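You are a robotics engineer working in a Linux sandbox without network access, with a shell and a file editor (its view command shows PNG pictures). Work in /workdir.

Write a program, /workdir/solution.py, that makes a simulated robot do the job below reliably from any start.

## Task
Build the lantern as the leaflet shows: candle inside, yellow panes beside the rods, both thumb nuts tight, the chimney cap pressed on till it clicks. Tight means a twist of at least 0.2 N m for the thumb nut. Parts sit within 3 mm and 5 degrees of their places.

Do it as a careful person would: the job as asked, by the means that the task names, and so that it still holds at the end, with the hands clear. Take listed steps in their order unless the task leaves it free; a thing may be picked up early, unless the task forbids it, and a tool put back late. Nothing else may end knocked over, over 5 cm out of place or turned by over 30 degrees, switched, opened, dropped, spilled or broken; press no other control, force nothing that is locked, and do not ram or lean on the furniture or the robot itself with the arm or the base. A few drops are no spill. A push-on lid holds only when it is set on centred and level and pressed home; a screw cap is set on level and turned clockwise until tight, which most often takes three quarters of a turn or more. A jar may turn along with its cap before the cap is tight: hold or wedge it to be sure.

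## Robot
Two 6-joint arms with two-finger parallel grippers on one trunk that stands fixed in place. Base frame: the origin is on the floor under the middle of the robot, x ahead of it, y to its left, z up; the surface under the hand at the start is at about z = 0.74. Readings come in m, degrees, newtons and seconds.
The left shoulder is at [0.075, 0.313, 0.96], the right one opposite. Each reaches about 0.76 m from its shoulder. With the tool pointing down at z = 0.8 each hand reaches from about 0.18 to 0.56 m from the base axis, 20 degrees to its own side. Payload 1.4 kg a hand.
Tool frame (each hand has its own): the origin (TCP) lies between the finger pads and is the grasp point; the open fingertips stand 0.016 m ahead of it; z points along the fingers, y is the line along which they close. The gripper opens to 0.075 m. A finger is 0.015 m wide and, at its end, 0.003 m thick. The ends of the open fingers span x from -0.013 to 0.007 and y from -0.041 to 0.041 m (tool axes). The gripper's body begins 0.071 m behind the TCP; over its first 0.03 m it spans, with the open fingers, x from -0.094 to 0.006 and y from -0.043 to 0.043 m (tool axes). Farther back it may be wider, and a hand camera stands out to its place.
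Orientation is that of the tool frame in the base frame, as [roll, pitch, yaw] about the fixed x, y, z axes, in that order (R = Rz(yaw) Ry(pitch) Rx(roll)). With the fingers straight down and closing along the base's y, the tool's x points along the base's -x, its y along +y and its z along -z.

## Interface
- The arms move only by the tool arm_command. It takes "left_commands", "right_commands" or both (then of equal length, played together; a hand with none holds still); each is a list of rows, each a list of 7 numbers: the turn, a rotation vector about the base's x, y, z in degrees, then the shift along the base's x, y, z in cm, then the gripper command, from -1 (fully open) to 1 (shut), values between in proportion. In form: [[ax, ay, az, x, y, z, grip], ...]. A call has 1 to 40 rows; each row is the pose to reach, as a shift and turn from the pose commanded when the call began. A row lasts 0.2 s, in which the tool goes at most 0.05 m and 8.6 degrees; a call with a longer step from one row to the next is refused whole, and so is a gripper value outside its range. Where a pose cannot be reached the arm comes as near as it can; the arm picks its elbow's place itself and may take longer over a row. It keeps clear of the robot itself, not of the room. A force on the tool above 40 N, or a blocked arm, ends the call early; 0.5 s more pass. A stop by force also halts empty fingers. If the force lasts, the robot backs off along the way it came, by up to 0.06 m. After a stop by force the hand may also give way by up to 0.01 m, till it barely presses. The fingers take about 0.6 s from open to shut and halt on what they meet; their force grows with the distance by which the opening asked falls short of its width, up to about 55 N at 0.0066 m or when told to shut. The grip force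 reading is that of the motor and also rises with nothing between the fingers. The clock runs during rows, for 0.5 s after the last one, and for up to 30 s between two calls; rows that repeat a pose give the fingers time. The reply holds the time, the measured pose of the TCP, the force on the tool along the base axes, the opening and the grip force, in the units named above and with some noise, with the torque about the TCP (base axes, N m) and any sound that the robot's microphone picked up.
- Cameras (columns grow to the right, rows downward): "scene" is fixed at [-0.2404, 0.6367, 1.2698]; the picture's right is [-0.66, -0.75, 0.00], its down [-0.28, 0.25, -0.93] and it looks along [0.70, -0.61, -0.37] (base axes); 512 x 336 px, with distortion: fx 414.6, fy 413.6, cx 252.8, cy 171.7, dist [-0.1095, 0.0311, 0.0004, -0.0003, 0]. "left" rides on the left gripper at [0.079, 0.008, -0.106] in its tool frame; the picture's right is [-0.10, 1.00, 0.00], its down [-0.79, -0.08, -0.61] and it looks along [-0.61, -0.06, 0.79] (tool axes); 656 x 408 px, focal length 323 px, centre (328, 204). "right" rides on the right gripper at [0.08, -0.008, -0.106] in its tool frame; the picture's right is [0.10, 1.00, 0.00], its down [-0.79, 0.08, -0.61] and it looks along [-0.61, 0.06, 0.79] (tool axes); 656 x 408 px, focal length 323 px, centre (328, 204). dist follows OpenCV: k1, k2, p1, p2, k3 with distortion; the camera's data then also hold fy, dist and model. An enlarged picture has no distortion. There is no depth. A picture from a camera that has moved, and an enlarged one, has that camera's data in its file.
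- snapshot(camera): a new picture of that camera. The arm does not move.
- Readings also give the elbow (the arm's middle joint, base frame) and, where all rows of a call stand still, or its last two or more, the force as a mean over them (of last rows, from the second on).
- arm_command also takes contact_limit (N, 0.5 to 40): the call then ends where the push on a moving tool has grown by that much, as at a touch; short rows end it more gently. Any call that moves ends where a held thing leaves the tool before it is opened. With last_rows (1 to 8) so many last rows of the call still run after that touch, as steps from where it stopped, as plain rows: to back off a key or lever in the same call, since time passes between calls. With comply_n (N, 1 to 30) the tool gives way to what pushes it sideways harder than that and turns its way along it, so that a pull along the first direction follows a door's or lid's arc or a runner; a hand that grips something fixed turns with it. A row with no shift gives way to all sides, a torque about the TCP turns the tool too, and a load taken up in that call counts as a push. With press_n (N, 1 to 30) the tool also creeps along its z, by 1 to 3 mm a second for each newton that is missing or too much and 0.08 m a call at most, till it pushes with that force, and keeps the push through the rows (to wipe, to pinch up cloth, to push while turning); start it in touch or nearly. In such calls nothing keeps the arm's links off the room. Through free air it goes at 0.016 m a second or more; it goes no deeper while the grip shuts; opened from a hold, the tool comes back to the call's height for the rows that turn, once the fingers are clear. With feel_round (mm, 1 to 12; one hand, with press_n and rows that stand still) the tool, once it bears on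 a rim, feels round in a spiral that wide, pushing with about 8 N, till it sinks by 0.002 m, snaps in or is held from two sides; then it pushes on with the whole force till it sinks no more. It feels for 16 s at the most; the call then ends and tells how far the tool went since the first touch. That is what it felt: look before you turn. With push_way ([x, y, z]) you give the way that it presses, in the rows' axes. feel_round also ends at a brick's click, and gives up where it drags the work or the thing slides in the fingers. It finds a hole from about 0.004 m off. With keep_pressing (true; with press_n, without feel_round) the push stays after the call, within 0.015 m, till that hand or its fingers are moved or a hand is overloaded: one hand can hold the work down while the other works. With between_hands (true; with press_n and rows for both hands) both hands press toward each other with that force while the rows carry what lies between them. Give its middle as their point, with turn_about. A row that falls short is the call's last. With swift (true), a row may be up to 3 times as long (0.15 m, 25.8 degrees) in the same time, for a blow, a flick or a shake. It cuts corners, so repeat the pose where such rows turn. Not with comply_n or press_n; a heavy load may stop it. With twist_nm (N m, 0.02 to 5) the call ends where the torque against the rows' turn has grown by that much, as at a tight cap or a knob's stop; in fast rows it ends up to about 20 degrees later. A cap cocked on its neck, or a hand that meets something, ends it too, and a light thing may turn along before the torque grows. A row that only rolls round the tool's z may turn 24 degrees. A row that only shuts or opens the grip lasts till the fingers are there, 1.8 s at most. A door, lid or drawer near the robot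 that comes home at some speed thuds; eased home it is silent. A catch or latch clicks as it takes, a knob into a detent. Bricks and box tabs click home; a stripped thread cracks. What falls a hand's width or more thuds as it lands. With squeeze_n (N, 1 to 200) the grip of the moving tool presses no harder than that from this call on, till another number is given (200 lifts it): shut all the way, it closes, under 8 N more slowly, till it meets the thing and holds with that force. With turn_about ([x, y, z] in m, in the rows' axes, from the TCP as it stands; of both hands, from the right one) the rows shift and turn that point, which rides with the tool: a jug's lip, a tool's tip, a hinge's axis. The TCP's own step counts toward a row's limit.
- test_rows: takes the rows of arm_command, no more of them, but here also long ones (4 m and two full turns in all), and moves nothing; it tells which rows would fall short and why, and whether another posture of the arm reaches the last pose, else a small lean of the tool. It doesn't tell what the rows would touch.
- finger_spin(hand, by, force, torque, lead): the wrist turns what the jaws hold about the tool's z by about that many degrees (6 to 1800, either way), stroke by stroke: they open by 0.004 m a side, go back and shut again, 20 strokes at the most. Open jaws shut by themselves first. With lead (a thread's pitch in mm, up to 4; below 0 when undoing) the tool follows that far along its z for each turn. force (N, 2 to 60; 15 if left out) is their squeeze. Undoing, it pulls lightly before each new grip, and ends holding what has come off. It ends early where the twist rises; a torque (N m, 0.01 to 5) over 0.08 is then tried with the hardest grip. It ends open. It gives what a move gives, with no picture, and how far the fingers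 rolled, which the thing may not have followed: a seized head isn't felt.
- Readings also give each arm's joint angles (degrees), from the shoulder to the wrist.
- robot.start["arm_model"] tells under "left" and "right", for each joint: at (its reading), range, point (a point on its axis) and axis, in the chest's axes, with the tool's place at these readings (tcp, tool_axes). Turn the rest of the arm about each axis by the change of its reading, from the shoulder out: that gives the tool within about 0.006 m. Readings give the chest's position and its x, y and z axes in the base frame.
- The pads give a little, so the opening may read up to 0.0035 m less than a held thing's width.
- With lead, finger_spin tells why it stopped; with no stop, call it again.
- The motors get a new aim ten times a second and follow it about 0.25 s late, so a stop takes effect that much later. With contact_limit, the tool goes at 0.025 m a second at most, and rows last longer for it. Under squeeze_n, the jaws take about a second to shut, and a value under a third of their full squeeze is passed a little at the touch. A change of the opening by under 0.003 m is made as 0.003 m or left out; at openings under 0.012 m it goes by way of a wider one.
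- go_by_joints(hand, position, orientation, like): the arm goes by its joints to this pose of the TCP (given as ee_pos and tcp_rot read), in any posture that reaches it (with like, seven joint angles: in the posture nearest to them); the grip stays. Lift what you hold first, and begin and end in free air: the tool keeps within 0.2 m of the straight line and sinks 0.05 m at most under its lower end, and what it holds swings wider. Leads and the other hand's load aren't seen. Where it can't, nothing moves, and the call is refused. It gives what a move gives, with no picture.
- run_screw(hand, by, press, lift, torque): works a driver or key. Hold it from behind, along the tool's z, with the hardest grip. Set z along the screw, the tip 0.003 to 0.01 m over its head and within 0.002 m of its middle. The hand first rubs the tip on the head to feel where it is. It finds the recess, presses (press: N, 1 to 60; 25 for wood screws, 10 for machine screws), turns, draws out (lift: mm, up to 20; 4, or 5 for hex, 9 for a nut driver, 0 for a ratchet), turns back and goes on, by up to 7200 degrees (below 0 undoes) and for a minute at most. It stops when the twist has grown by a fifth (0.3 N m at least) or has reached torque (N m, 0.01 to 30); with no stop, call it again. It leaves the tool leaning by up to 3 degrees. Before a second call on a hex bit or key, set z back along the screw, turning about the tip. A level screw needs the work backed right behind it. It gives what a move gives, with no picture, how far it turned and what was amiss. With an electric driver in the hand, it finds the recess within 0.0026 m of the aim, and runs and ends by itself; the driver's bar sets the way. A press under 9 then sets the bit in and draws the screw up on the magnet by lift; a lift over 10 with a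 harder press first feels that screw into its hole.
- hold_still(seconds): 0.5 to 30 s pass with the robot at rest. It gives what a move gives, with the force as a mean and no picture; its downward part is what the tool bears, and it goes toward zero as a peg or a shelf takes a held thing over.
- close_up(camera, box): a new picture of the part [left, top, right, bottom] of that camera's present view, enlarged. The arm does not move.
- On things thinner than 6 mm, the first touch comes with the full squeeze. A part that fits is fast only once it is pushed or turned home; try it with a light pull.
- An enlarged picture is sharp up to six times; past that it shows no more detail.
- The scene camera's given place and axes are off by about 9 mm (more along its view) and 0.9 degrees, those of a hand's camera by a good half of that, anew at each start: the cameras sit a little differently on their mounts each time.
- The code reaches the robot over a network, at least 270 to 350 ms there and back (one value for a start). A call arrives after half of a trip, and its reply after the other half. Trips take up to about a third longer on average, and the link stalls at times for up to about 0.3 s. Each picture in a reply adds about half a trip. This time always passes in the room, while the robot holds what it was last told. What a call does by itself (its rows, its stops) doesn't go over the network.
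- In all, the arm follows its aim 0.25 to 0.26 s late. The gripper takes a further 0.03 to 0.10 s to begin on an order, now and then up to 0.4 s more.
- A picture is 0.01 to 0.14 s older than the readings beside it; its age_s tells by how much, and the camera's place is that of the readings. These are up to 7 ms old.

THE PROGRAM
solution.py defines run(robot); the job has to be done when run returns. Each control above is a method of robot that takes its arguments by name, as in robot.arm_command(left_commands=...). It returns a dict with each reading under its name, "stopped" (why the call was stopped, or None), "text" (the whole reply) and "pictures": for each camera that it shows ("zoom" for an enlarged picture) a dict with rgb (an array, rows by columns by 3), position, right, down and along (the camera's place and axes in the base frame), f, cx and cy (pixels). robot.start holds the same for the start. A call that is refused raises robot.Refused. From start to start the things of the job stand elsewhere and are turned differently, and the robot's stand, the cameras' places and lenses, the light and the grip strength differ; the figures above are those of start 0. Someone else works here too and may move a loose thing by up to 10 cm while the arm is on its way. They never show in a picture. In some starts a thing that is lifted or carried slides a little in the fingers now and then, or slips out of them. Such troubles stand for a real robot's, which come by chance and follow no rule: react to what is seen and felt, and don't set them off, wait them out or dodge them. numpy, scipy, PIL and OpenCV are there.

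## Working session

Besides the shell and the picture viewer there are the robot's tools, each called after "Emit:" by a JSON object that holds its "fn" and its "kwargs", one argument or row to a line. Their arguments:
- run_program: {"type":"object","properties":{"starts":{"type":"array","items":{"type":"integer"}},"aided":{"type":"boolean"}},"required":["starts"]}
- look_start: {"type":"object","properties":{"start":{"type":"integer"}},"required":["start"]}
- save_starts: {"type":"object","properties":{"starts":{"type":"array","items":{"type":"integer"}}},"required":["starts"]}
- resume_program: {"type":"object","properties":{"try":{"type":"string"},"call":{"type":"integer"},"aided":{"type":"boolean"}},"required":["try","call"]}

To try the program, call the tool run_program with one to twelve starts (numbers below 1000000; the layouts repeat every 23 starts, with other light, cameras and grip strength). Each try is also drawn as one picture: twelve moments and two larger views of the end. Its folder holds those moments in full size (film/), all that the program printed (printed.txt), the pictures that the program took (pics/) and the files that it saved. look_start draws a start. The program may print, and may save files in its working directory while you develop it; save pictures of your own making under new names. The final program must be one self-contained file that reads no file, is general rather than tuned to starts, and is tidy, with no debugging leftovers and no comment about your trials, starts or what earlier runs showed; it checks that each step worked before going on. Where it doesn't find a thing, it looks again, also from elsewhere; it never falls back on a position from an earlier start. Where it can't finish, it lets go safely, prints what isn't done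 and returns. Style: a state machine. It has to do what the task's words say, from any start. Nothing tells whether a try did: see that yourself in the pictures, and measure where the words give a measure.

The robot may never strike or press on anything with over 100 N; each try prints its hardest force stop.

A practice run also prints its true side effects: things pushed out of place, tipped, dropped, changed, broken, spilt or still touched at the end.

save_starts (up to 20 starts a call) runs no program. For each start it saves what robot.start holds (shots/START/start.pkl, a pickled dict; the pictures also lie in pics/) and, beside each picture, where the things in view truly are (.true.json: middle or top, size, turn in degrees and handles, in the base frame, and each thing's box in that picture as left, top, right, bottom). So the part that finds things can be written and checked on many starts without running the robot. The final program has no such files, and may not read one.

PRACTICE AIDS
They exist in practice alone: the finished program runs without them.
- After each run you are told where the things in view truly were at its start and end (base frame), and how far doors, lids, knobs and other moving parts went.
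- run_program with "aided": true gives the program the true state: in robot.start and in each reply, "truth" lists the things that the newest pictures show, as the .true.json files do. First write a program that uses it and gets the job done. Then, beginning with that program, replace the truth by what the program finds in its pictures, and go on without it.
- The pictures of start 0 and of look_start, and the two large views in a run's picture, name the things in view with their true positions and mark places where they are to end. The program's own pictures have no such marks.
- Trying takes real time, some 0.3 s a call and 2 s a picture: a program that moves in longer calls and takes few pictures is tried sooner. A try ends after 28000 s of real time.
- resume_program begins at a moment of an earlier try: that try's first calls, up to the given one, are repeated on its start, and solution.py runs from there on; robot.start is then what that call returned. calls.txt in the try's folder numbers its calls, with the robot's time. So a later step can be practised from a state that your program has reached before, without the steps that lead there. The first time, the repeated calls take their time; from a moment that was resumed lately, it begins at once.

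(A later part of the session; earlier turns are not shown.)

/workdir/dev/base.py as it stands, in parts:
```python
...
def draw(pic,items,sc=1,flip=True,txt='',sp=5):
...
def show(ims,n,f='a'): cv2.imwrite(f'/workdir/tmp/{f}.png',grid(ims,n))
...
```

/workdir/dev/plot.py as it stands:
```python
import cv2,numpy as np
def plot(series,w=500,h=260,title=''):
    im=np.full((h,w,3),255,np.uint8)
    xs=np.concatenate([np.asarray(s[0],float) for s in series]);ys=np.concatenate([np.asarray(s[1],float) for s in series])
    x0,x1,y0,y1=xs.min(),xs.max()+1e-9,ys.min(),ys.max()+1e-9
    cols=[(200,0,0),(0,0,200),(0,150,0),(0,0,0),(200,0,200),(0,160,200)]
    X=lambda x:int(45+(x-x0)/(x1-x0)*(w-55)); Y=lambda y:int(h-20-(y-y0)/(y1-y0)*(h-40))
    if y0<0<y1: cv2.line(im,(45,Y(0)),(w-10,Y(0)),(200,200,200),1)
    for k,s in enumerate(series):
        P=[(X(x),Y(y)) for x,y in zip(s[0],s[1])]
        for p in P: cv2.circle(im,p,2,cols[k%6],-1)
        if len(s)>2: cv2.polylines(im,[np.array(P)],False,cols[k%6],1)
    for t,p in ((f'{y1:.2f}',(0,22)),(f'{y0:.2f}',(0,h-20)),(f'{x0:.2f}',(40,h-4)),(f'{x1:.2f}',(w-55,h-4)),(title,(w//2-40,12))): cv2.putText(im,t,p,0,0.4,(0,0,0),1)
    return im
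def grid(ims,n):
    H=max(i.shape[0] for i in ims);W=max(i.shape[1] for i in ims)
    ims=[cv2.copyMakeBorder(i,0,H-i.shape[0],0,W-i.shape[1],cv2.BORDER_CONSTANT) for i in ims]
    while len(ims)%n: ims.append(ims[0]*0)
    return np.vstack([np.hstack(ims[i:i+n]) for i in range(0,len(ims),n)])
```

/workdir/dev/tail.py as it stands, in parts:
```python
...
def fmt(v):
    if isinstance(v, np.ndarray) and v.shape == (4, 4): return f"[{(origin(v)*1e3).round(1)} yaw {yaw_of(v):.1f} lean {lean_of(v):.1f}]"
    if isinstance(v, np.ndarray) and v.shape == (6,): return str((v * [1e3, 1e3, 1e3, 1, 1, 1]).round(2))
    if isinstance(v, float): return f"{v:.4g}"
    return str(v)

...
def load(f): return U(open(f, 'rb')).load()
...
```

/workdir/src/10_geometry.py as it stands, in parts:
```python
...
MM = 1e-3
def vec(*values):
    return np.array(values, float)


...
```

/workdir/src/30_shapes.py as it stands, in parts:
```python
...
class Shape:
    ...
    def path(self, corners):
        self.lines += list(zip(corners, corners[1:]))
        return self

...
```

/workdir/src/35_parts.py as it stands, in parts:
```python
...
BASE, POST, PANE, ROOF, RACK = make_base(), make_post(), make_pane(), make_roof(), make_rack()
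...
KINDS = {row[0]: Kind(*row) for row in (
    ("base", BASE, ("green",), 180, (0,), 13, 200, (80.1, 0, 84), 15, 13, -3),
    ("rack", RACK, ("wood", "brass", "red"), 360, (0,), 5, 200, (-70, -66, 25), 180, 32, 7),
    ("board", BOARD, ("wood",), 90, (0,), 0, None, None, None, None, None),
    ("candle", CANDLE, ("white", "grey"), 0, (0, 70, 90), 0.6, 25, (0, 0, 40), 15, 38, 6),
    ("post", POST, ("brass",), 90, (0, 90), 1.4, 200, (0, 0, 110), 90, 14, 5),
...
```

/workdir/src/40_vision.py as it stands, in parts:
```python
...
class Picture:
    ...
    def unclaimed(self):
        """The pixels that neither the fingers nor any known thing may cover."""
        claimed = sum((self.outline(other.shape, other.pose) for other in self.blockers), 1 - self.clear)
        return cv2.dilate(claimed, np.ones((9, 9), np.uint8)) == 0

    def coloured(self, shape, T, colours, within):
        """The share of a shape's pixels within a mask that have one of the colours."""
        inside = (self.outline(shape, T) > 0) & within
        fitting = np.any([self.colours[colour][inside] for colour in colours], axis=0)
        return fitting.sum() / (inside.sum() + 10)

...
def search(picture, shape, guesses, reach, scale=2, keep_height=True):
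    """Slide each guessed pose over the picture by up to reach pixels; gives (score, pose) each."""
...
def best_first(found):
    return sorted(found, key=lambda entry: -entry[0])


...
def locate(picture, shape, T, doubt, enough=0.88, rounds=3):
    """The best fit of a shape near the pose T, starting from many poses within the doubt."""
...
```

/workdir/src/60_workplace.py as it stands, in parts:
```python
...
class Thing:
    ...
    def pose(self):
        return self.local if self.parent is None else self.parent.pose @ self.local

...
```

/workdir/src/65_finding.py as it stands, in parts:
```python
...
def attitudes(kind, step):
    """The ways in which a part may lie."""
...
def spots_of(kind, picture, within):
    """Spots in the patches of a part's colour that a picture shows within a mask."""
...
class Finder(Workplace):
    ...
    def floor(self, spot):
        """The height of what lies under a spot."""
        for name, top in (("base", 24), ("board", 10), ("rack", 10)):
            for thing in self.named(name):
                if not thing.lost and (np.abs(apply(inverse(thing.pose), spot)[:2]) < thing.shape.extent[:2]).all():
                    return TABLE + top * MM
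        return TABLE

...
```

Emit:
{"fn": "run_program", "kwargs": {
  "starts": [120,127,128,129,130,131,132,133,134,135,136,137],
  "aided": true
}}

```text
start 120: the program ran to its end; ended at 139 s after 62 calls; force stops 0; side effects: none; picture: runs/032_start120/film.png
truly, at the start (base frame, m): lantern base middle [0.505, 0.171, 0.813], turned -76.0 degrees; grooved post middle [0.561, 0.337, 0.812], turned -108.0 degrees; grooved post middle [0.517, 0.352, 0.812], turned -108.0 degrees; grooved post middle [0.473, 0.366, 0.812], turned -108.0 degrees; grooved post middle [0.43, 0.381, 0.812], turned -108.0 degrees; red glass pane middle [0.593, 0.439, 0.802], turned -108.0 degrees; red glass pane middle [0.549, 0.453, 0.802], turned -108.0 degrees; yellow glass pane middle [0.508, 0.467, 0.802], turned -108.0 degrees; yellow glass pane middle [0.465, 0.481, 0.802], turned -108.0 degrees; pillar candle middle [0.397, 0.013, 0.77], turned 74.0 degrees; lantern roof middle [0.595, -0.11, 0.781], turned -90.0 degrees; thumb nut middle [0.383, -0.076, 0.747], turned -153.0 degrees; thumb nut middle [0.485, -0.137, 0.757], turned 90.0 degrees; chimney cap middle [0.466, -0.255, 0.752], turned 95.0 degrees; striped cloth middle [0.477, -0.415, 0.761], its own corners [[0.583, -0.401, 0.753], [0.55, -0.493, 0.741], [0.472, -0.466, 0.788], [0.414, -0.319, 0.741]], 25% lying open; teal t-shirt middle [0.503, 0.689, 0.772], its own corners (two of the hem, then the upper outer ends) [[0.424, 0.685, 0.741], [0.496, 0.693, 0.741], [0.552, 0.591, 0.741], [0.448, 0.766, 0.741]], the middle of its top edge [0.587, 0.666, 0.745], 20% lying open
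truly, at the end (base frame, m): lantern base middle [0.505, 0.171, 0.813], turned -76.0 degrees; grooved post middle [0.561, 0.337, 0.812], turned -108.0 degrees; grooved post middle [0.517, 0.352, 0.812], turned -108.0 degrees; grooved post middle [0.473, 0.366, 0.812], turned -108.0 degrees; grooved post middle [0.43, 0.381, 0.812], turned -108.0 degrees; red glass pane middle [0.593, 0.439, 0.802], turned -108.0 degrees; red glass pane middle [0.549, 0.453, 0.802], turned -108.0 degrees; yellow glass pane middle [0.508, 0.467, 0.802], turned -108.0 degrees; yellow glass pane middle [0.465, 0.481, 0.802], turned -108.0 degrees; pillar candle middle [0.397, 0.013, 0.77], turned 74.0 degrees; lantern roof middle [0.595, -0.11, 0.781], turned -90.0 degrees; thumb nut middle [0.383, -0.076, 0.747], turned -153.0 degrees; thumb nut middle [0.485, -0.137, 0.757], turned 90.0 degrees; chimney cap middle [0.466, -0.255, 0.752], turned 95.0 degrees; striped cloth middle [0.477, -0.415, 0.761], its own corners [[0.583, -0.401, 0.753], [0.55, -0.493, 0.741], [0.472, -0.466, 0.788], [0.414, -0.319, 0.741]], 25% lying open; square parts board middle [0.56, -0.11, 0.745], turned -90.0 degrees

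start 127: the program ran to its end; ended at 134 s after 61 calls; force stops 0; side effects: none; picture: runs/032_start127/film.png
truly, at the start (base frame, m): lantern base middle [0.491, 0.025, 0.813], turned -77.0 degrees; grooved post middle [0.582, 0.187, 0.812], turned -93.0 degrees; grooved post middle [0.536, 0.189, 0.812], turned -93.0 degrees; grooved post middle [0.49, 0.191, 0.812], turned -93.0 degrees; grooved post middle [0.444, 0.193, 0.812], turned -93.0 degrees; red glass pane middle [0.585, 0.293, 0.802], turned -93.0 degrees; red glass pane middle [0.539, 0.295, 0.802], turned -93.0 degrees; yellow glass pane middle [0.496, 0.297, 0.802], turned -93.0 degrees; yellow glass pane middle [0.451, 0.299, 0.802], turned -93.0 degrees; pillar candle middle [0.478, -0.107, 0.759], turned -180.0 degrees; lantern roof middle [0.607, -0.308, 0.781], turned 80.0 degrees; thumb nut middle [0.438, -0.242, 0.752], turned -88.0 degrees; thumb nut middle [0.485, -0.287, 0.757], turned 90.0 degrees; chimney cap middle [0.45, -0.394, 0.752], turned 44.0 degrees; teal t-shirt middle [0.503, 0.539, 0.772], its own corners (two of the hem, then the upper outer ends) [[0.424, 0.535, 0.741], [0.496, 0.543, 0.741], [0.552, 0.441, 0.741], [0.448, 0.616, 0.741]], the middle of its top edge [0.587, 0.517, 0.745], 20% lying open; square parts board middle [0.56, -0.26, 0.745], turned -90.0 degrees
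truly, at the end (base frame, m): lantern base middle [0.491, 0.025, 0.813], turned -77.0 degrees; grooved post middle [0.582, 0.187, 0.812], turned -93.0 degrees; grooved post middle [0.536, 0.189, 0.812], turned -93.0 degrees; grooved post middle [0.49, 0.191, 0.812], turned -93.0 degrees; grooved post middle [0.444, 0.193, 0.812], turned -93.0 degrees; red glass pane middle [0.585, 0.293, 0.802], turned -93.0 degrees; red glass pane middle [0.539, 0.295, 0.802], turned -93.0 degrees; yellow glass pane middle [0.496, 0.297, 0.802], turned -93.0 degrees; yellow glass pane middle [0.451, 0.299, 0.802], turned -93.0 degrees; pillar candle middle [0.478, -0.107, 0.759], turned -180.0 degrees; lantern roof middle [0.607, -0.308, 0.781], turned 80.0 degrees; thumb nut middle [0.438, -0.242, 0.752], turned -88.0 degrees; thumb nut middle [0.485, -0.287, 0.757], turned 90.0 degrees; chimney cap middle [0.45, -0.394, 0.752], turned 44.0 degrees; pane stand middle [0.516, 0.256, 0.757], turned -93.0 degrees; square parts board middle [0.56, -0.26, 0.745], turned -90.0 degrees

start 128: the program ran to its end; ended at 138 s after 61 calls; force stops 0; side effects: none; picture: runs/032_start128/film.png
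truly, at the start (base frame, m): lantern base middle [0.468, -0.033, 0.813], turned -92.0 degrees; grooved post middle [0.607, 0.132, 0.812], turned -98.0 degrees; grooved post middle [0.561, 0.138, 0.812], turned -98.0 degrees; grooved post middle [0.516, 0.144, 0.812], turned -98.0 degrees; grooved post middle [0.47, 0.151, 0.812], turned -98.0 degrees; red glass pane middle [0.62, 0.237, 0.802], turned -98.0 degrees; red glass pane middle [0.574, 0.243, 0.802], turned -98.0 degrees; yellow glass pane middle [0.532, 0.249, 0.802], turned -98.0 degrees; yellow glass pane middle [0.486, 0.255, 0.802], turned -98.0 degrees; pillar candle middle [0.504, -0.177, 0.77], turned 95.0 degrees; lantern roof middle [0.628, -0.333, 0.781], turned -73.0 degrees; thumb nut middle [0.441, -0.283, 0.749], turned -89.0 degrees; thumb nut middle [0.485, -0.337, 0.757], turned 90.0 degrees; chimney cap middle [0.467, -0.403, 0.762], turned 92.0 degrees; teal t-shirt middle [0.503, 0.489, 0.772], its own corners (two of the hem, then the upper outer ends) [[0.424, 0.485, 0.741], [0.496, 0.493, 0.741], [0.552, 0.391, 0.741], [0.448, 0.566, 0.741]], the middle of its top edge [0.587, 0.466, 0.745], 20% lying open; square parts board middle [0.56, -0.31, 0.745], turned -90.0 degrees
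truly, at the end (base frame, m): lantern base middle [0.468, -0.033, 0.813], turned -92.0 degrees; grooved post middle [0.607, 0.132, 0.812], turned -98.0 degrees; grooved post middle [0.561, 0.138, 0.812], turned -98.0 degrees; grooved post middle [0.516, 0.144, 0.812], turned -98.0 degrees; grooved post middle [0.47, 0.151, 0.812], turned -98.0 degrees; red glass pane middle [0.62, 0.237, 0.802], turned -98.0 degrees; red glass pane middle [0.574, 0.243, 0.802], turned -98.0 degrees; yellow glass pane middle [0.532, 0.249, 0.802], turned -98.0 degrees; yellow glass pane middle [0.486, 0.255, 0.802], turned -98.0 degrees; pillar candle middle [0.504, -0.177, 0.77], turned 95.0 degrees; lantern roof middle [0.628, -0.333, 0.781], turned -73.0 degrees; thumb nut middle [0.441, -0.283, 0.749], turned -89.0 degrees; thumb nut middle [0.485, -0.337, 0.757], turned 90.0 degrees; chimney cap middle [0.467, -0.403, 0.762], turned 92.0 degrees; pane stand middle [0.548, 0.207, 0.757], turned -98.0 degrees; square parts board middle [0.56, -0.31, 0.745], turned -90.0 degrees

start 129: the program ran to its end; ended at 133 s after 63 calls; force stops 0; side effects: none; picture: runs/032_start129/film.png
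truly, at the start (base frame, m): lantern base middle [0.499, -0.075, 0.813], turned -100.0 degrees; grooved post middle [0.601, 0.148, 0.812], turned -83.0 degrees; grooved post middle [0.555, 0.143, 0.812], turned -83.0 degrees; grooved post middle [0.51, 0.137, 0.812], turned -83.0 degrees; grooved post middle [0.464, 0.132, 0.812], turned -83.0 degrees; red glass pane middle [0.587, 0.253, 0.802], turned -83.0 degrees; red glass pane middle [0.541, 0.248, 0.802], turned -83.0 degrees; yellow glass pane middle [0.499, 0.242, 0.802], turned -83.0 degrees; yellow glass pane middle [0.453, 0.237, 0.802], turned -83.0 degrees; pillar candle middle [0.38, -0.184, 0.77], turned 10.0 degrees; lantern roof middle [0.595, -0.31, 0.781], turned -90.0 degrees; thumb nut middle [0.432, -0.276, 0.747], turned -155.0 degrees; thumb nut middle [0.485, -0.337, 0.757], turned 90.0 degrees; chimney cap middle [0.392, -0.426, 0.752], turned -77.0 degrees; teal t-shirt middle [0.503, 0.489, 0.772], its own corners (two of the hem, then the upper outer ends) [[0.424, 0.485, 0.741], [0.496, 0.493, 0.741], [0.552, 0.391, 0.741], [0.448, 0.566, 0.741]], the middle of its top edge [0.587, 0.466, 0.745], 20% lying open; square parts board middle [0.56, -0.31, 0.745], turned -90.0 degrees
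truly, at the end (base frame, m): lantern base middle [0.499, -0.075, 0.813], turned -100.0 degrees; grooved post middle [0.601, 0.148, 0.812], turned -83.0 degrees; grooved post middle [0.555, 0.143, 0.812], turned -83.0 degrees; grooved post middle [0.51, 0.137, 0.812], turned -83.0 degrees; grooved post middle [0.464, 0.132, 0.812], turned -83.0 degrees; red glass pane middle [0.587, 0.253, 0.802], turned -83.0 degrees; red glass pane middle [0.541, 0.248, 0.802], turned -83.0 degrees; yellow glass pane middle [0.499, 0.242, 0.802], turned -83.0 degrees; yellow glass pane middle [0.453, 0.237, 0.802], turned -83.0 degrees; pillar candle middle [0.38, -0.184, 0.77], turned 10.0 degrees; lantern roof middle [0.595, -0.31, 0.781], turned -90.0 degrees; thumb nut middle [0.432, -0.276, 0.747], turned -155.0 degrees; thumb nut middle [0.485, -0.337, 0.757], turned 90.0 degrees; chimney cap middle [0.392, -0.426, 0.752], turned -77.0 degrees; pane stand middle [0.525, 0.205, 0.757], turned -83.0 degrees; square parts board middle [0.56, -0.31, 0.745], turned -90.0 degrees

start 130: the program ran to its end; ended at 97 s after 41 calls; force stops 0; side effects: none; picture: runs/032_start130/film.png
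truly, at the start (base frame, m): lantern base middle [0.464, -0.023, 0.813], turned -105.0 degrees; grooved post middle [0.611, 0.168, 0.812], turned -90.0 degrees; grooved post middle [0.565, 0.168, 0.812], turned -90.0 degrees; grooved post middle [0.519, 0.167, 0.812], turned -90.0 degrees; grooved post middle [0.473, 0.167, 0.812], turned -90.0 degrees; red glass pane middle [0.608, 0.274, 0.802], turned -90.0 degrees; red glass pane middle [0.562, 0.274, 0.802], turned -90.0 degrees; yellow glass pane middle [0.519, 0.273, 0.802], turned -90.0 degrees; yellow glass pane middle [0.473, 0.273, 0.802], turned -90.0 degrees; pillar candle middle [0.511, -0.202, 0.78], turned 81.0 degrees; lantern roof middle [0.681, -0.366, 0.78], turned 81.0 degrees; thumb nut middle [0.388, -0.315, 0.747], turned -56.0 degrees; thumb nut middle [0.485, -0.337, 0.757], turned 90.0 degrees; chimney cap middle [0.397, -0.438, 0.752], turned -64.0 degrees; teal t-shirt middle [0.503, 0.489, 0.772], its own corners (two of the hem, then the upper outer ends) [[0.424, 0.485, 0.741], [0.496, 0.493, 0.741], [0.552, 0.391, 0.741], [0.448, 0.566, 0.741]], the middle of its top edge [0.587, 0.466, 0.745], 20% lying open; square parts board middle [0.56, -0.31, 0.745], turned -90.0 degrees
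truly, at the end (base frame, m): lantern base middle [0.464, -0.023, 0.813], turned -105.0 degrees; grooved post middle [0.611, 0.168, 0.812], turned -90.0 degrees; grooved post middle [0.565, 0.168, 0.812], turned -90.0 degrees; grooved post middle [0.519, 0.167, 0.812], turned -90.0 degrees; grooved post middle [0.473, 0.167, 0.812], turned -90.0 degrees; red glass pane middle [0.608, 0.274, 0.802], turned -90.0 degrees; red glass pane middle [0.562, 0.274, 0.802], turned -90.0 degrees; yellow glass pane middle [0.519, 0.273, 0.802], turned -90.0 degrees; yellow glass pane middle [0.473, 0.273, 0.802], turned -90.0 degrees; pillar candle middle [0.511, -0.202, 0.78], turned 81.0 degrees; lantern roof middle [0.681, -0.366, 0.78], turned 81.0 degrees; thumb nut middle [0.388, -0.315, 0.747], turned -56.0 degrees; thumb nut middle [0.485, -0.337, 0.757], turned 90.0 degrees; chimney cap middle [0.397, -0.438, 0.752], turned -64.0 degrees; pane stand middle [0.541, 0.234, 0.757], turned -90.0 degrees; square parts board middle [0.56, -0.31, 0.745], turned -90.0 degrees

start 131: the program ran to its end; ended at 127 s after 61 calls; force stops 0; side effects: none; picture: runs/032_start131/film.png
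truly, at the start (base frame, m): lantern base middle [0.502, 0.045, 0.813], turned -79.0 degrees; grooved post middle [0.605, 0.256, 0.812], turned -90.0 degrees; grooved post middle [0.559, 0.255, 0.812], turned -90.0 degrees; grooved post middle [0.513, 0.255, 0.812], turned -90.0 degrees; grooved post middle [0.467, 0.255, 0.812], turned -90.0 degrees; red glass pane middle [0.603, 0.362, 0.802], turned -90.0 degrees; red glass pane middle [0.557, 0.361, 0.802], turned -90.0 degrees; yellow glass pane middle [0.514, 0.361, 0.802], turned -90.0 degrees; yellow glass pane middle [0.468, 0.361, 0.802], turned -90.0 degrees; pillar candle middle [0.419, -0.115, 0.77], turned 134.0 degrees; lantern roof middle [0.653, -0.293, 0.781], turned 165.0 degrees; thumb nut middle [0.37, -0.173, 0.747], turned 93.0 degrees; thumb nut middle [0.507, -0.259, 0.757], turned 87.0 degrees; chimney cap middle [0.473, -0.352, 0.757], turned 154.0 degrees; teal t-shirt middle [0.503, 0.589, 0.772], its own corners (two of the hem, then the upper outer ends) [[0.424, 0.585, 0.741], [0.496, 0.593, 0.741], [0.552, 0.491, 0.741], [0.448, 0.666, 0.741]], the middle of its top edge [0.587, 0.566, 0.745], 20% lying open; square parts board middle [0.583, -0.237, 0.745], turned -93.0 degrees
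truly, at the end (base frame, m): lantern base middle [0.502, 0.045, 0.813], turned -79.0 degrees; grooved post middle [0.605, 0.256, 0.812], turned -90.0 degrees; grooved post middle [0.559, 0.255, 0.812], turned -90.0 degrees; grooved post middle [0.513, 0.255, 0.812], turned -90.0 degrees; grooved post middle [0.467, 0.255, 0.812], turned -90.0 degrees; red glass pane middle [0.603, 0.362, 0.802], turned -90.0 degrees; red glass pane middle [0.557, 0.361, 0.802], turned -90.0 degrees; yellow glass pane middle [0.514, 0.361, 0.802], turned -90.0 degrees; yellow glass pane middle [0.468, 0.361, 0.802], turned -90.0 degrees; pillar candle middle [0.419, -0.115, 0.77], turned 134.0 degrees; lantern roof middle [0.653, -0.293, 0.781], turned 165.0 degrees; thumb nut middle [0.37, -0.173, 0.747], turned 93.0 degrees; thumb nut middle [0.507, -0.259, 0.757], turned 87.0 degrees; chimney cap middle [0.473, -0.352, 0.757], turned 154.0 degrees; pane stand middle [0.536, 0.321, 0.757], turned -90.0 degrees; square parts board middle [0.583, -0.237, 0.745], turned -93.0 degrees

start 132: the program ran to its end; ended at 135 s after 61 calls; force stops 0; side effects: none; picture: runs/032_start132/film.png
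truly, at the start (base frame, m): lantern base middle [0.465, 0.146, 0.813], turned -78.0 degrees; grooved post middle [0.601, 0.362, 0.812], turned -82.0 degrees; grooved post middle [0.555, 0.356, 0.812], turned -82.0 degrees; grooved post middle [0.509, 0.349, 0.812], turned -82.0 degrees; grooved post middle [0.464, 0.343, 0.812], turned -82.0 degrees; red glass pane middle [0.584, 0.467, 0.802], turned -82.0 degrees; red glass pane middle [0.539, 0.46, 0.802], turned -82.0 degrees; yellow glass pane middle [0.496, 0.454, 0.802], turned -82.0 degrees; yellow glass pane middle [0.451, 0.448, 0.802], turned -82.0 degrees; pillar candle middle [0.421, -0.011, 0.77], turned -145.0 degrees; lantern roof middle [0.655, -0.128, 0.781], turned -174.0 degrees; thumb nut middle [0.498, -0.069, 0.757], turned 115.0 degrees; thumb nut middle [0.485, -0.137, 0.757], turned 90.0 degrees; chimney cap middle [0.419, -0.204, 0.752], turned 144.0 degrees; striped cloth middle [0.477, -0.415, 0.761], its own corners [[0.583, -0.401, 0.753], [0.55, -0.493, 0.741], [0.472, -0.466, 0.788], [0.414, -0.319, 0.741]], 25% lying open; teal t-shirt middle [0.503, 0.689, 0.772], its own corners (two of the hem, then the upper outer ends) [[0.424, 0.685, 0.741], [0.496, 0.693, 0.741], [0.552, 0.591, 0.741], [0.448, 0.766, 0.741]], the middle of its top edge [0.587, 0.666, 0.745], 20% lying open
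truly, at the end (base frame, m): lantern base middle [0.465, 0.146, 0.813], turned -78.0 degrees; grooved post middle [0.601, 0.362, 0.812], turned -82.0 degrees; grooved post middle [0.555, 0.356, 0.812], turned -82.0 degrees; grooved post middle [0.509, 0.349, 0.812], turned -82.0 degrees; grooved post middle [0.464, 0.343, 0.812], turned -82.0 degrees; red glass pane middle [0.584, 0.467, 0.802], turned -82.0 degrees; red glass pane middle [0.539, 0.46, 0.802], turned -82.0 degrees; yellow glass pane middle [0.496, 0.454, 0.802], turned -82.0 degrees; yellow glass pane middle [0.451, 0.448, 0.802], turned -82.0 degrees; pillar candle middle [0.421, -0.011, 0.77], turned -145.0 degrees; lantern roof middle [0.655, -0.128, 0.781], turned -174.0 degrees; thumb nut middle [0.498, -0.069, 0.757], turned 115.0 degrees; thumb nut middle [0.485, -0.137, 0.757], turned 90.0 degrees; chimney cap middle [0.419, -0.204, 0.752], turned 144.0 degrees; striped cloth middle [0.477, -0.415, 0.761], its own corners [[0.583, -0.401, 0.753], [0.55, -0.493, 0.741], [0.472, -0.466, 0.788], [0.414, -0.319, 0.741]], 25% lying open; square parts board middle [0.56, -0.11, 0.745], turned -90.0 degrees

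start 133: the program ran to its end; ended at 126 s after 61 calls; force stops 0; side effects: none; picture: runs/032_start133/film.png
truly, at the start (base frame, m): lantern base middle [0.481, -0.059, 0.813], turned -98.0 degrees; grooved post middle [0.628, 0.183, 0.812], turned -80.0 degrees; grooved post middle [0.582, 0.176, 0.812], turned -80.0 degrees; grooved post middle [0.537, 0.168, 0.812], turned -80.0 degrees; grooved post middle [0.492, 0.16, 0.812], turned -80.0 degrees; red glass pane middle [0.608, 0.288, 0.802], turned -80.0 degrees; red glass pane middle [0.563, 0.28, 0.802], turned -80.0 degrees; yellow glass pane middle [0.52, 0.273, 0.802], turned -80.0 degrees; yellow glass pane middle [0.475, 0.265, 0.802], turned -80.0 degrees; pillar candle middle [0.483, -0.225, 0.78], turned -160.0 degrees; lantern roof middle [0.616, -0.359, 0.781], turned 170.0 degrees; thumb nut middle [0.409, -0.28, 0.747], turned 22.0 degrees; thumb nut middle [0.479, -0.353, 0.757], turned 89.0 degrees; chimney cap middle [0.408, -0.41, 0.752], turned -93.0 degrees; teal t-shirt middle [0.503, 0.489, 0.772], its own corners (two of the hem, then the upper outer ends) [[0.424, 0.485, 0.741], [0.496, 0.493, 0.741], [0.552, 0.391, 0.741], [0.448, 0.566, 0.741]], the middle of its top edge [0.587, 0.467, 0.745], 20% lying open; square parts board middle [0.555, -0.328, 0.745], turned -91.0 degrees
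truly, at the end (base frame, m): lantern base middle [0.481, -0.059, 0.813], turned -98.0 degrees; grooved post middle [0.628, 0.183, 0.812], turned -80.0 degrees; grooved post middle [0.582, 0.176, 0.812], turned -80.0 degrees; grooved post middle [0.537, 0.168, 0.812], turned -80.0 degrees; grooved post middle [0.492, 0.16, 0.812], turned -80.0 degrees; red glass pane middle [0.608, 0.288, 0.802], turned -80.0 degrees; red glass pane middle [0.563, 0.28, 0.802], turned -80.0 degrees; yellow glass pane middle [0.52, 0.273, 0.802], turned -80.0 degrees; yellow glass pane middle [0.475, 0.265, 0.802], turned -80.0 degrees; pillar candle middle [0.483, -0.225, 0.78], turned -160.0 degrees; lantern roof middle [0.616, -0.359, 0.781], turned 170.0 degrees; thumb nut middle [0.409, -0.28, 0.747], turned 22.0 degrees; thumb nut middle [0.479, -0.353, 0.757], turned 89.0 degrees; chimney cap middle [0.408, -0.41, 0.752], turned -93.0 degrees; pane stand middle [0.548, 0.237, 0.757], turned -80.0 degrees; square parts board middle [0.555, -0.328, 0.745], turned -91.0 degrees

start 134: the program ran to its end; ended at 148 s after 67 calls; force stops 0; side effects: none; picture: runs/032_start134/film.png
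truly, at the start (base frame, m): lantern base middle [0.486, -0.028, 0.813], turned -85.0 degrees; grooved post middle [0.626, 0.181, 0.812], turned -80.0 degrees; grooved post middle [0.581, 0.173, 0.812], turned -80.0 degrees; grooved post middle [0.536, 0.165, 0.812], turned -80.0 degrees; grooved post middle [0.49, 0.156, 0.812], turned -80.0 degrees; red glass pane middle [0.606, 0.285, 0.802], turned -80.0 degrees; red glass pane middle [0.561, 0.277, 0.802], turned -80.0 degrees; yellow glass pane middle [0.518, 0.269, 0.802], turned -80.0 degrees; yellow glass pane middle [0.473, 0.261, 0.802], turned -80.0 degrees; pillar candle middle [0.372, -0.185, 0.77], turned -25.0 degrees; lantern roof middle [0.652, -0.412, 0.781], turned -118.0 degrees; thumb nut middle [0.371, -0.264, 0.747], turned 89.0 degrees; thumb nut middle [0.482, -0.36, 0.757], turned 89.0 degrees; chimney cap middle [0.452, -0.447, 0.758], turned 55.0 degrees; teal t-shirt middle [0.503, 0.489, 0.772], its own corners (two of the hem, then the upper outer ends) [[0.424, 0.485, 0.741], [0.496, 0.493, 0.741], [0.552, 0.391, 0.741], [0.448, 0.566, 0.741]], the middle of its top edge [0.587, 0.466, 0.745], 20% lying open; square parts board middle [0.558, -0.333, 0.745], turned -91.0 degrees
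truly, at the end (base frame, m): lantern base middle [0.486, -0.028, 0.813], turned -85.0 degrees; grooved post middle [0.626, 0.181, 0.812], turned -80.0 degrees; grooved post middle [0.581, 0.173, 0.812], turned -80.0 degrees; grooved post middle [0.536, 0.165, 0.812], turned -80.0 degrees; grooved post middle [0.49, 0.156, 0.812], turned -80.0 degrees; red glass pane middle [0.606, 0.285, 0.802], turned -80.0 degrees; red glass pane middle [0.561, 0.277, 0.802], turned -80.0 degrees; yellow glass pane middle [0.518, 0.269, 0.802], turned -80.0 degrees; yellow glass pane middle [0.473, 0.261, 0.802], turned -80.0 degrees; pillar candle middle [0.372, -0.185, 0.77], turned -25.0 degrees; lantern roof middle [0.652, -0.412, 0.781], turned -118.0 degrees; thumb nut middle [0.371, -0.264, 0.747], turned 89.0 degrees; thumb nut middle [0.482, -0.36, 0.757], turned 89.0 degrees; chimney cap middle [0.452, -0.447, 0.758], turned 55.0 degrees; pane stand middle [0.547, 0.234, 0.757], turned -80.0 degrees; square parts board middle [0.558, -0.333, 0.745], turned -91.0 degrees

start 135: the program ran to its end; ended at 143 s after 63 calls; force stops 0; side effects: none; picture: runs/032_start135/film.png
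truly, at the start (base frame, m): lantern base middle [0.481, 0.041, 0.813], turned -97.0 degrees; grooved post middle [0.625, 0.274, 0.812], turned -79.0 degrees; grooved post middle [0.58, 0.265, 0.812], turned -79.0 degrees; grooved post middle [0.535, 0.257, 0.812], turned -79.0 degrees; grooved post middle [0.49, 0.248, 0.812], turned -79.0 degrees; red glass pane middle [0.604, 0.377, 0.802], turned -79.0 degrees; red glass pane middle [0.559, 0.369, 0.802], turned -79.0 degrees; yellow glass pane middle [0.517, 0.361, 0.802], turned -79.0 degrees; yellow glass pane middle [0.472, 0.352, 0.802], turned -79.0 degrees; pillar candle middle [0.513, -0.113, 0.78], turned -146.0 degrees; lantern roof middle [0.619, -0.242, 0.781], turned 178.0 degrees; thumb nut middle [0.418, -0.168, 0.747], turned 121.0 degrees; thumb nut middle [0.485, -0.237, 0.757], turned 90.0 degrees; chimney cap middle [0.488, -0.373, 0.752], turned -162.0 degrees; striped cloth middle [0.477, -0.515, 0.761], its own corners [[0.583, -0.501, 0.753], [0.55, -0.593, 0.741], [0.472, -0.566, 0.788], [0.414, -0.419, 0.741]], 25% lying open; teal t-shirt middle [0.503, 0.589, 0.772], its own corners (two of the hem, then the upper outer ends) [[0.424, 0.585, 0.741], [0.496, 0.593, 0.741], [0.552, 0.491, 0.741], [0.448, 0.666, 0.741]], the middle of its top edge [0.587, 0.567, 0.745], 20% lying open
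truly, at the end (base frame, m): lantern base middle [0.481, 0.041, 0.813], turned -97.0 degrees; grooved post middle [0.625, 0.274, 0.812], turned -79.0 degrees; grooved post middle [0.58, 0.265, 0.812], turned -79.0 degrees; grooved post middle [0.535, 0.257, 0.812], turned -79.0 degrees; grooved post middle [0.49, 0.248, 0.812], turned -79.0 degrees; red glass pane middle [0.604, 0.377, 0.802], turned -79.0 degrees; red glass pane middle [0.559, 0.369, 0.802], turned -79.0 degrees; yellow glass pane middle [0.517, 0.361, 0.802], turned -79.0 degrees; yellow glass pane middle [0.472, 0.352, 0.802], turned -79.0 degrees; pillar candle middle [0.513, -0.113, 0.78], turned -146.0 degrees; lantern roof middle [0.619, -0.242, 0.781], turned 178.0 degrees; thumb nut middle [0.418, -0.168, 0.747], turned 121.0 degrees; thumb nut middle [0.485, -0.237, 0.757], turned 90.0 degrees; chimney cap middle [0.488, -0.373, 0.752], turned -162.0 degrees; square parts board middle [0.56, -0.21, 0.745], turned -90.0 degrees; pane stand middle [0.545, 0.326, 0.757], turned -79.0 degrees

start 136: the program ran to its end; ended at 142 s after 65 calls; force stops 0; side effects: none; picture: runs/032_start136/film.png
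truly, at the start (base frame, m): lantern base middle [0.507, -0.042, 0.813], turned -92.0 degrees; grooved post middle [0.593, 0.136, 0.812], turned -95.0 degrees; grooved post middle [0.547, 0.141, 0.812], turned -95.0 degrees; grooved post middle [0.501, 0.145, 0.812], turned -95.0 degrees; grooved post middle [0.456, 0.149, 0.812], turned -95.0 degrees; red glass pane middle [0.601, 0.242, 0.802], turned -95.0 degrees; red glass pane middle [0.555, 0.246, 0.802], turned -95.0 degrees; yellow glass pane middle [0.513, 0.25, 0.802], turned -95.0 degrees; yellow glass pane middle [0.467, 0.254, 0.802], turned -95.0 degrees; pillar candle middle [0.454, -0.162, 0.769], turned -14.0 degrees; lantern roof middle [0.64, -0.3, 0.781], turned 5.0 degrees; thumb nut middle [0.442, -0.278, 0.752], turned 0.0 degrees; thumb nut middle [0.485, -0.337, 0.757], turned 90.0 degrees; chimney cap middle [0.484, -0.436, 0.757], turned 40.0 degrees; teal t-shirt middle [0.503, 0.489, 0.772], its own corners (two of the hem, then the upper outer ends) [[0.424, 0.485, 0.741], [0.496, 0.493, 0.741], [0.552, 0.391, 0.741], [0.448, 0.566, 0.741]], the middle of its top edge [0.587, 0.466, 0.745], 20% lying open; pane stand middle [0.53, 0.208, 0.757], turned -95.0 degrees
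truly, at the end (base frame, m): lantern base middle [0.507, -0.042, 0.813], turned -92.0 degrees; grooved post middle [0.593, 0.136, 0.812], turned -95.0 degrees; grooved post middle [0.547, 0.141, 0.812], turned -95.0 degrees; grooved post middle [0.501, 0.145, 0.812], turned -95.0 degrees; grooved post middle [0.456, 0.149, 0.812], turned -95.0 degrees; red glass pane middle [0.601, 0.242, 0.802], turned -95.0 degrees; red glass pane middle [0.555, 0.246, 0.802], turned -95.0 degrees; yellow glass pane middle [0.513, 0.25, 0.802], turned -95.0 degrees; yellow glass pane middle [0.467, 0.254, 0.802], turned -95.0 degrees; pillar candle middle [0.454, -0.162, 0.769], turned -14.0 degrees; lantern roof middle [0.64, -0.3, 0.781], turned 5.0 degrees; thumb nut middle [0.442, -0.278, 0.752], turned 0.0 degrees; thumb nut middle [0.485, -0.337, 0.757], turned 90.0 degrees; chimney cap middle [0.484, -0.436, 0.757], turned 40.0 degrees; pane stand middle [0.53, 0.208, 0.757], turned -95.0 degrees; square parts board middle [0.56, -0.31, 0.745], turned -90.0 degrees

start 137: the program ran to its end; ended at 123 s after 61 calls; force stops 0; side effects: none; picture: runs/032_start137/film.png
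truly, at the start (base frame, m): lantern base middle [0.494, 0.069, 0.813], turned -84.0 degrees; grooved post middle [0.622, 0.244, 0.812], turned -89.0 degrees; grooved post middle [0.576, 0.243, 0.812], turned -89.0 degrees; grooved post middle [0.53, 0.243, 0.812], turned -89.0 degrees; grooved post middle [0.484, 0.242, 0.812], turned -89.0 degrees; red glass pane middle [0.619, 0.35, 0.802], turned -89.0 degrees; red glass pane middle [0.573, 0.349, 0.802], turned -89.0 degrees; yellow glass pane middle [0.53, 0.349, 0.802], turned -89.0 degrees; yellow glass pane middle [0.484, 0.348, 0.802], turned -89.0 degrees; pillar candle middle [0.419, -0.093, 0.77], turned -133.0 degrees; lantern roof middle [0.64, -0.268, 0.781], turned -178.0 degrees; thumb nut middle [0.416, -0.21, 0.747], turned 98.0 degrees; thumb nut middle [0.485, -0.237, 0.757], turned 90.0 degrees; chimney cap middle [0.432, -0.37, 0.752], turned 103.0 degrees; teal t-shirt middle [0.503, 0.589, 0.772], its own corners (two of the hem, then the upper outer ends) [[0.424, 0.585, 0.741], [0.496, 0.593, 0.741], [0.552, 0.491, 0.741], [0.448, 0.666, 0.741]], the middle of its top edge [0.587, 0.567, 0.745], 20% lying open; square parts board middle [0.56, -0.21, 0.745], turned -90.0 degrees
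truly, at the end (base frame, m): lantern base middle [0.494, 0.069, 0.813], turned -84.0 degrees; grooved post middle [0.622, 0.244, 0.812], turned -89.0 degrees; grooved post middle [0.576, 0.243, 0.812], turned -89.0 degrees; grooved post middle [0.53, 0.243, 0.812], turned -89.0 degrees; grooved post middle [0.484, 0.242, 0.812], turned -89.0 degrees; red glass pane middle [0.619, 0.35, 0.802], turned -89.0 degrees; red glass pane middle [0.573, 0.349, 0.802], turned -89.0 degrees; yellow glass pane middle [0.53, 0.349, 0.802], turned -89.0 degrees; yellow glass pane middle [0.484, 0.348, 0.802], turned -89.0 degrees; pillar candle middle [0.419, -0.093, 0.77], turned -133.0 degrees; lantern roof middle [0.64, -0.268, 0.781], turned -178.0 degrees; thumb nut middle [0.416, -0.21, 0.747], turned 98.0 degrees; thumb nut middle [0.485, -0.237, 0.757], turned 90.0 degrees; chimney cap middle [0.432, -0.37, 0.752], turned 103.0 degrees; square parts board middle [0.56, -0.21, 0.745], turned -90.0 degrees; pane stand middle [0.552, 0.309, 0.757], turned -89.0 degrees
```

```bash
cd /workdir; for r in runs/032_*; do echo -n "${r:14} "; grep -h 'TROUBLE\|Trace\|Error' $r/trace.txt | cut -c1-170; grep -h 'large\|identify' $r/trace.txt | awk '{printf "%s:%s ", $4, $6} END{print ""}'; done; grep -v anchor runs/032_start130/trace.txt | cut -c1-200; grep -h 'wick\|found' runs/032_start{127,128,136}/trace.txt runs/031_start122/trace.txt| cut -c1-150
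```

```text
120 base:0.93 rack:0.96 roof:0.95 board:1.00 cap:0.98 nut:0.97 nut:0.96 candle:0.80 
127 base:0.96 rack:0.90 roof:0.85 board:0.99 cap:0.98 nut:0.95 nut:0.92 candle:0.87 
128 base:0.95 rack:0.87 roof:0.86 board:0.92 nut:0.94 cap:0.97 nut:0.93 candle:0.88 
129 base:0.92 rack:0.90 roof:0.87 board:0.93 nut:0.97 nut:0.95 candle:0.88 cap:1.00 
130 41 t96 TROUBLE find the roof is nowhere to be seen
base:0.91 rack:0.91 roof:0.65 roof:0.66 roof:0.71 roof:0.61 roof:0.73 roof: roof: roof: 
131 base:0.94 rack:0.91 roof:0.90 board:0.96 cap:0.97 nut:0.96 nut:0.96 candle:0.84 
132 base:0.95 rack:0.89 roof:0.96 board:0.95 cap:0.91 nut:0.96 nut:0.94 candle:0.87 
133 base:0.96 rack:0.91 roof:0.93 board:0.89 nut:0.95 nut:0.95 cap:1.00 candle:0.89 
134 base:0.95 rack:0.86 roof:0.83 board:0.98 nut:0.96 cap:0.97 candle:0.29 candle:0.86 nut:0.93 
135 base:0.58 base:0.89 rack:0.86 roof:0.87 board:0.92 nut:0.96 cap:0.98 nut:0.94 candle:0.89 
136 base:0.92 rack:0.92 roof:0.90 board:0.98 nut:0.97 nut:0.93 cap:0.95 candle:0.38 candle:0.97 
137 base:0.95 rack:0.82 roof:0.96 board:0.99 nut:0.95 cap:1.00 nut:0.97 candle:0.86 
0 t0 ===== survey 
1 t0 fingers share 0.93 n 142 [[-5.7  3.8 -3.4] yaw 0.1 lean 0.4]
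2 t0 fingers share 0.94 n 146 [[-2.4  1.9  0.6] yaw -0.2 lean 0.1]
5 t6 large base share 0.91 n 378 [[451.9   0.7 748. ] yaw 78.8 lean 1.9]
23 t46 ===== find 
25 t47 large rack share 0.91 n 711 [[536.  230.9 740.2] yaw 0.4 lean 0.3]
26 t47 redness [0.11, 0.26, 1.36, 1.47] [np.float64(-0.069), np.float64(-0.023), np.float64(0.023), np.float64(0.069)]
28 t57 large roof share 0.65 n 194 [[ 674.9 -368.2  745.8] yaw 81.2 lean 0.5]
30 t62 large roof share 0.66 n 130 [[ 679.9 -376.   739.6] yaw 84.5 lean 0.3]
32 t68 large roof share 0.71 n 190 [[ 685.8 -370.8  741.5] yaw 79.7 lean 1.3]
34 t74 large roof share 0.61 n 171 [[ 678.4 -370.7  742.5] yaw 83.8 lean 0.8]
35 t74 large roof share 0.73 n 151 [[ 685.9 -381.8  741.8] yaw 87.1 lean 0.5]
37 t84 large roof none
39 t90 large roof none
41 t96 large roof none
41 t96 TROUBLE find the roof is nowhere to be seen
41 t96 ===== recover 
41 t96 END
34 t76 found cap [[ 444.4 -395.9  741.1] yaw -0.0 lean 0.3]
38 t85 found nut [[ 480.3 -287.8  749.9] yaw 0.0 lean 0.2]
42 t93 found nut [[ 439.4 -243.4  753.4] yaw 2.7 lean 90.1]
46 t106 wick 0.2496365 0.46 [[470.9 -77.  758.9] yaw 179.9 lean 90.2]
46 t106 found candle [[ 472.1 -136.8  758.7] yaw 91.2 lean 89.8]
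34 t79 found nut [[ 451.  -286.4  744.5] yaw 179.2 lean 20.1]
38 t88 found cap [[ 473.6 -407.6  753.7] yaw 0.3 lean 0.8]
42 t97 found nut [[ 492.5 -339.5  751.7] yaw -0.0 lean 0.1]
46 t109 wick 0.786783 0.46 [[ 509.9 -177.3  741.5] yaw -0.0 lean 0.7]
46 t109 found candle [[ 509.9 -177.3  741.5] yaw -0.0 lean 0.7]
34 t73 found nut [[ 495.3 -334.4  748.4] yaw -0.0 lean 0.4]
38 t82 found nut [[ 457.5 -274.   747. ] yaw -178.8 lean 52.1]
42 t93 found cap [[ 493.3 -430.2  744.1] yaw -90.9 lean 19.5]
50 t115 wick 0.6057882 0.11347899 [[ 464.6 -185.8  755.7] yaw 119.4 lean 62.8]
50 t115 found candle [[ 464.6 -185.8  755.7] yaw 89.7 lean 62.8]
34 t71 found nut [[ 415.5 -187.   740.4] yaw 0.0 lean 0.1]
38 t79 found nut [[ 484.7 -234.7  750.5] yaw 0.0 lean 0.3]
42 t87 found cap [[ 461.7 -319.2  750.7] yaw -91.7 lean 33.3]
46 t102 wick 0.46 0.13991082 [[590.  -87.4 758.6] yaw -177.6 lean 90.0]
46 t102 found candle [[590.  -87.4 758.6] yaw 93.3 lean 90.0]
```

```bash
cd /workdir && cat > dev/c5.py <<'E'
from base import *
import base
def find_large(self, arm, picture, kind, shape, tilt, dz):
    guesses, within = [], picture.unclaimed()
    for spot in spots_of(kind, picture, within):
        place = vec(*spot[:2], self.floor(spot))
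        guesses += [pose(place, R) for R in attitudes(kind, 10)]
    found = best_first(search(picture, shape, guesses, 54, 3))[:30]
    found = best_first([(score * picture.coloured(shape, T, kind.colours, within), T) for score, T in found])
    best = None
    for _, T in found[:4]:
        doubt = self.doubt(arm, T, vec(12, 12, dz) * MM, vec(tilt, tilt, 5))
        fit = locate(picture, shape, T, doubt, rounds=2)
        if picture.coloured(shape, fit.pose, kind.colours, within) > 0.55 and fit.count > 40:
            best = max(best or fit, fit, key=lambda f: f.share)
            if best.share > 0.88: break
    return best
ims=[]
for r in sorted(glob.glob('/workdir/runs/03[12]_*')):
    fs=sorted(glob.glob(r+'/dbg/*large_roof*'))[:5]
    if not fs: continue
    job=load(r+'/ck/23.pkl') if os.path.exists(r+'/ck/23.pkl') else load(sorted(glob.glob(r+'/ck/*'),key=lambda f:int(os.path.basename(f)[:-4]))[1])
    for f in fs:
        label,ps,shape,fit,more,tr=load(f); p=ps[0]; arm=job.right; arm.q=p.tag[2]
        out=[]
        for tilt,dz in ((1,3),(4,8)):
            ft=find_large(job,arm,p,KINDS['roof'],ROOF,tilt,dz)
            out.append(f'{ft.share:.2f} {fmt(ft.pose)}' if ft else 'none')
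        t=[t for t in tr if 'roof' in t['name']]
        print(r[-3:],*out,t and (t[0]['centre'],t[0].get('tilt')),flush=True)
        if '130' in r and ft: ims.append(draw(p,[(ROOF,ft.pose)],1.2))
show(ims[:4],2)
E
cd dev; python3 c5.py
```

```text
115 0.87 [[ 605.8 -235.8  750.3] yaw 85.6 lean 0.0] 0.87 [[ 604.9 -235.7  751.5] yaw 85.6 lean 0.1] ([0.603, -0.239, 0.781], 0)
116 0.90 [[ 643.1 -310.2  748.3] yaw 24.0 lean 0.7] 0.90 [[ 641.8 -309.9  749.5] yaw 24.0 lean 0.5] ([0.632, -0.312, 0.781], 0)
117 0.91 [[ 658.6 -325.3  751.2] yaw -3.7 lean 0.5] 0.91 [[ 657.4 -325.   752.5] yaw -3.7 lean 0.4] ([0.646, -0.326, 0.781], 0)
118 0.83 [[ 652.5 -246.9  748.7] yaw 98.2 lean 0.2] 0.83 [[ 651.1 -246.7  750.1] yaw 98.2 lean 0.0] ([0.644, -0.244, 0.781], 0)
119 0.91 [[ 625.7 -258.   746.6] yaw 122.7 lean 0.5] 0.91 [[ 624.7 -257.9  747.7] yaw 122.7 lean 0.5] ([0.626, -0.247, 0.781], 0)
121 0.86 [[ 661.3 -309.7  747.1] yaw 151.9 lean 0.5] 0.85 [[ 659.7 -309.3  748.5] yaw 151.9 lean 0.4] ([0.653, -0.309, 0.781], 0)
122 0.89 [[ 645.3 -207.3  750.1] yaw 4.5 lean 0.3] 0.89 [[ 644.2 -207.3  751.2] yaw 4.5 lean 0.2] ([0.638, -0.214, 0.781], 0)
123 0.83 [[ 609.3 -330.7  748.3] yaw 94.7 lean 0.2] 0.83 [[ 608.1 -330.4  749.8] yaw 94.6 lean 0.2] ([0.605, -0.326, 0.781], 0)
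124 0.93 [[ 658.5 -344.6  748. ] yaw 12.0 lean 0.5] 0.93 [[ 657.  -344.2  749.5] yaw 12.0 lean 0.3] ([0.655, -0.337, 0.781], 0)
125 0.84 [[ 593.8 -263.4  749.7] yaw 89.9 lean 0.2] 0.83 [[ 592.9 -263.3  750.9] yaw 89.8 lean 0.3] ([0.595, -0.26, 0.781], 0)
126 0.82 [[ 620.4 -343.1  749.3] yaw 79.9 lean 0.3] 0.82 [[ 619.4 -342.7  750.8] yaw 79.9 lean 0.3] ([0.614, -0.35, 0.781], 0)
120 0.95 [[592.  -98.4 750.4] yaw 91.0 lean 0.2] 0.96 [[591.  -98.6 751.5] yaw 91.0 lean 0.3] ([0.595, -0.11, 0.781], 0)
127 0.85 [[ 602.2 -308.2  748.7] yaw 80.1 lean 0.2] 0.85 [[ 601.  -307.9  750.1] yaw 80.1 lean 0.3] ([0.607, -0.308, 0.781], 0)
128 0.86 [[ 641.2 -330.8  749.7] yaw 107.8 lean 0.7] 0.88 [[ 638.9 -330.1  752.1] yaw 107.9 lean 0.5] ([0.628, -0.333, 0.781], 0)
129 0.87 [[ 606.4 -309.1  747.9] yaw 89.9 lean 0.2] 0.88 [[ 605.6 -308.9  749. ] yaw 89.9 lean 0.3] ([0.595, -0.31, 0.781], 0)
130 0.65 [[ 674.9 -368.2  745.8] yaw 81.2 lean 0.5] 0.75 [[ 670.6 -367.6  749.5] yaw 81.0 lean 6.1] ([0.681, -0.366, 0.78], 7)
130 0.66 [[ 679.9 -376.   739.6] yaw 84.5 lean 0.3] 0.78 [[ 684.8 -376.   739. ] yaw 79.8 lean 6.8] ([0.681, -0.366, 0.78], 7)
130 0.71 [[ 685.8 -370.8  741.5] yaw 79.7 lean 1.3] 0.80 [[ 677.5 -370.   745.4] yaw 82.2 lean 4.9] ([0.681, -0.366, 0.78], 7)
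130 0.61 [[ 678.4 -370.7  742.5] yaw 83.8 lean 0.8] 0.71 [[ 671.1 -367.2  748. ] yaw 81.1 lean 6.2] ([0.681, -0.366, 0.78], 7)
130 0.73 [[ 686.5 -382.4  741.3] yaw 87.0 lean 0.5] 0.81 [[ 680.8 -380.6  742.5] yaw 82.8 lean 4.8] ([0.681, -0.366, 0.78], 7)
131 0.90 [[ 666.  -290.5  748.7] yaw 165.8 lean 0.5] 0.89 [[ 665.  -290.4  749.7] yaw 165.8 lean 0.5] ([0.653, -0.293, 0.781], 0)
132 0.96 [[ 647.  -122.3  748.7] yaw 6.4 lean 0.3] 0.96 [[ 646.1 -122.5  749.6] yaw 6.4 lean 0.3] ([0.655, -0.128, 0.781], 0)
133 0.93 [[ 622.8 -353.7  748.1] yaw 170.3 lean 0.2] 0.94 [[ 621.9 -353.4  749.2] yaw 170.3 lean 0.3] ([0.616, -0.359, 0.781], 0)
134 0.83 [[ 649.5 -414.9  746.2] yaw 62.5 lean 0.1] 0.83 [[ 648.6 -414.5  747.2] yaw 62.4 lean 0.1] ([0.652, -0.412, 0.781], 0)
135 0.87 [[ 634.9 -243.8  751.1] yaw -1.8 lean 0.6] 0.86 [[ 633.7 -243.6  752.5] yaw -1.8 lean 0.6] ([0.619, -0.242, 0.781], 0)
136 0.90 [[ 653.9 -296.7  749.1] yaw 6.0 lean 0.6] 0.89 [[ 651.5 -296.2  751.4] yaw 6.0 lean 0.5] ([0.64, -0.3, 0.781], 0)
137 0.96 [[ 648.8 -260.7  749.1] yaw 2.7 lean 0.3] 0.95 [[ 647.7 -260.6  750.4] yaw 2.6 lean 0.2] ([0.64, -0.268, 0.781], 0)
```

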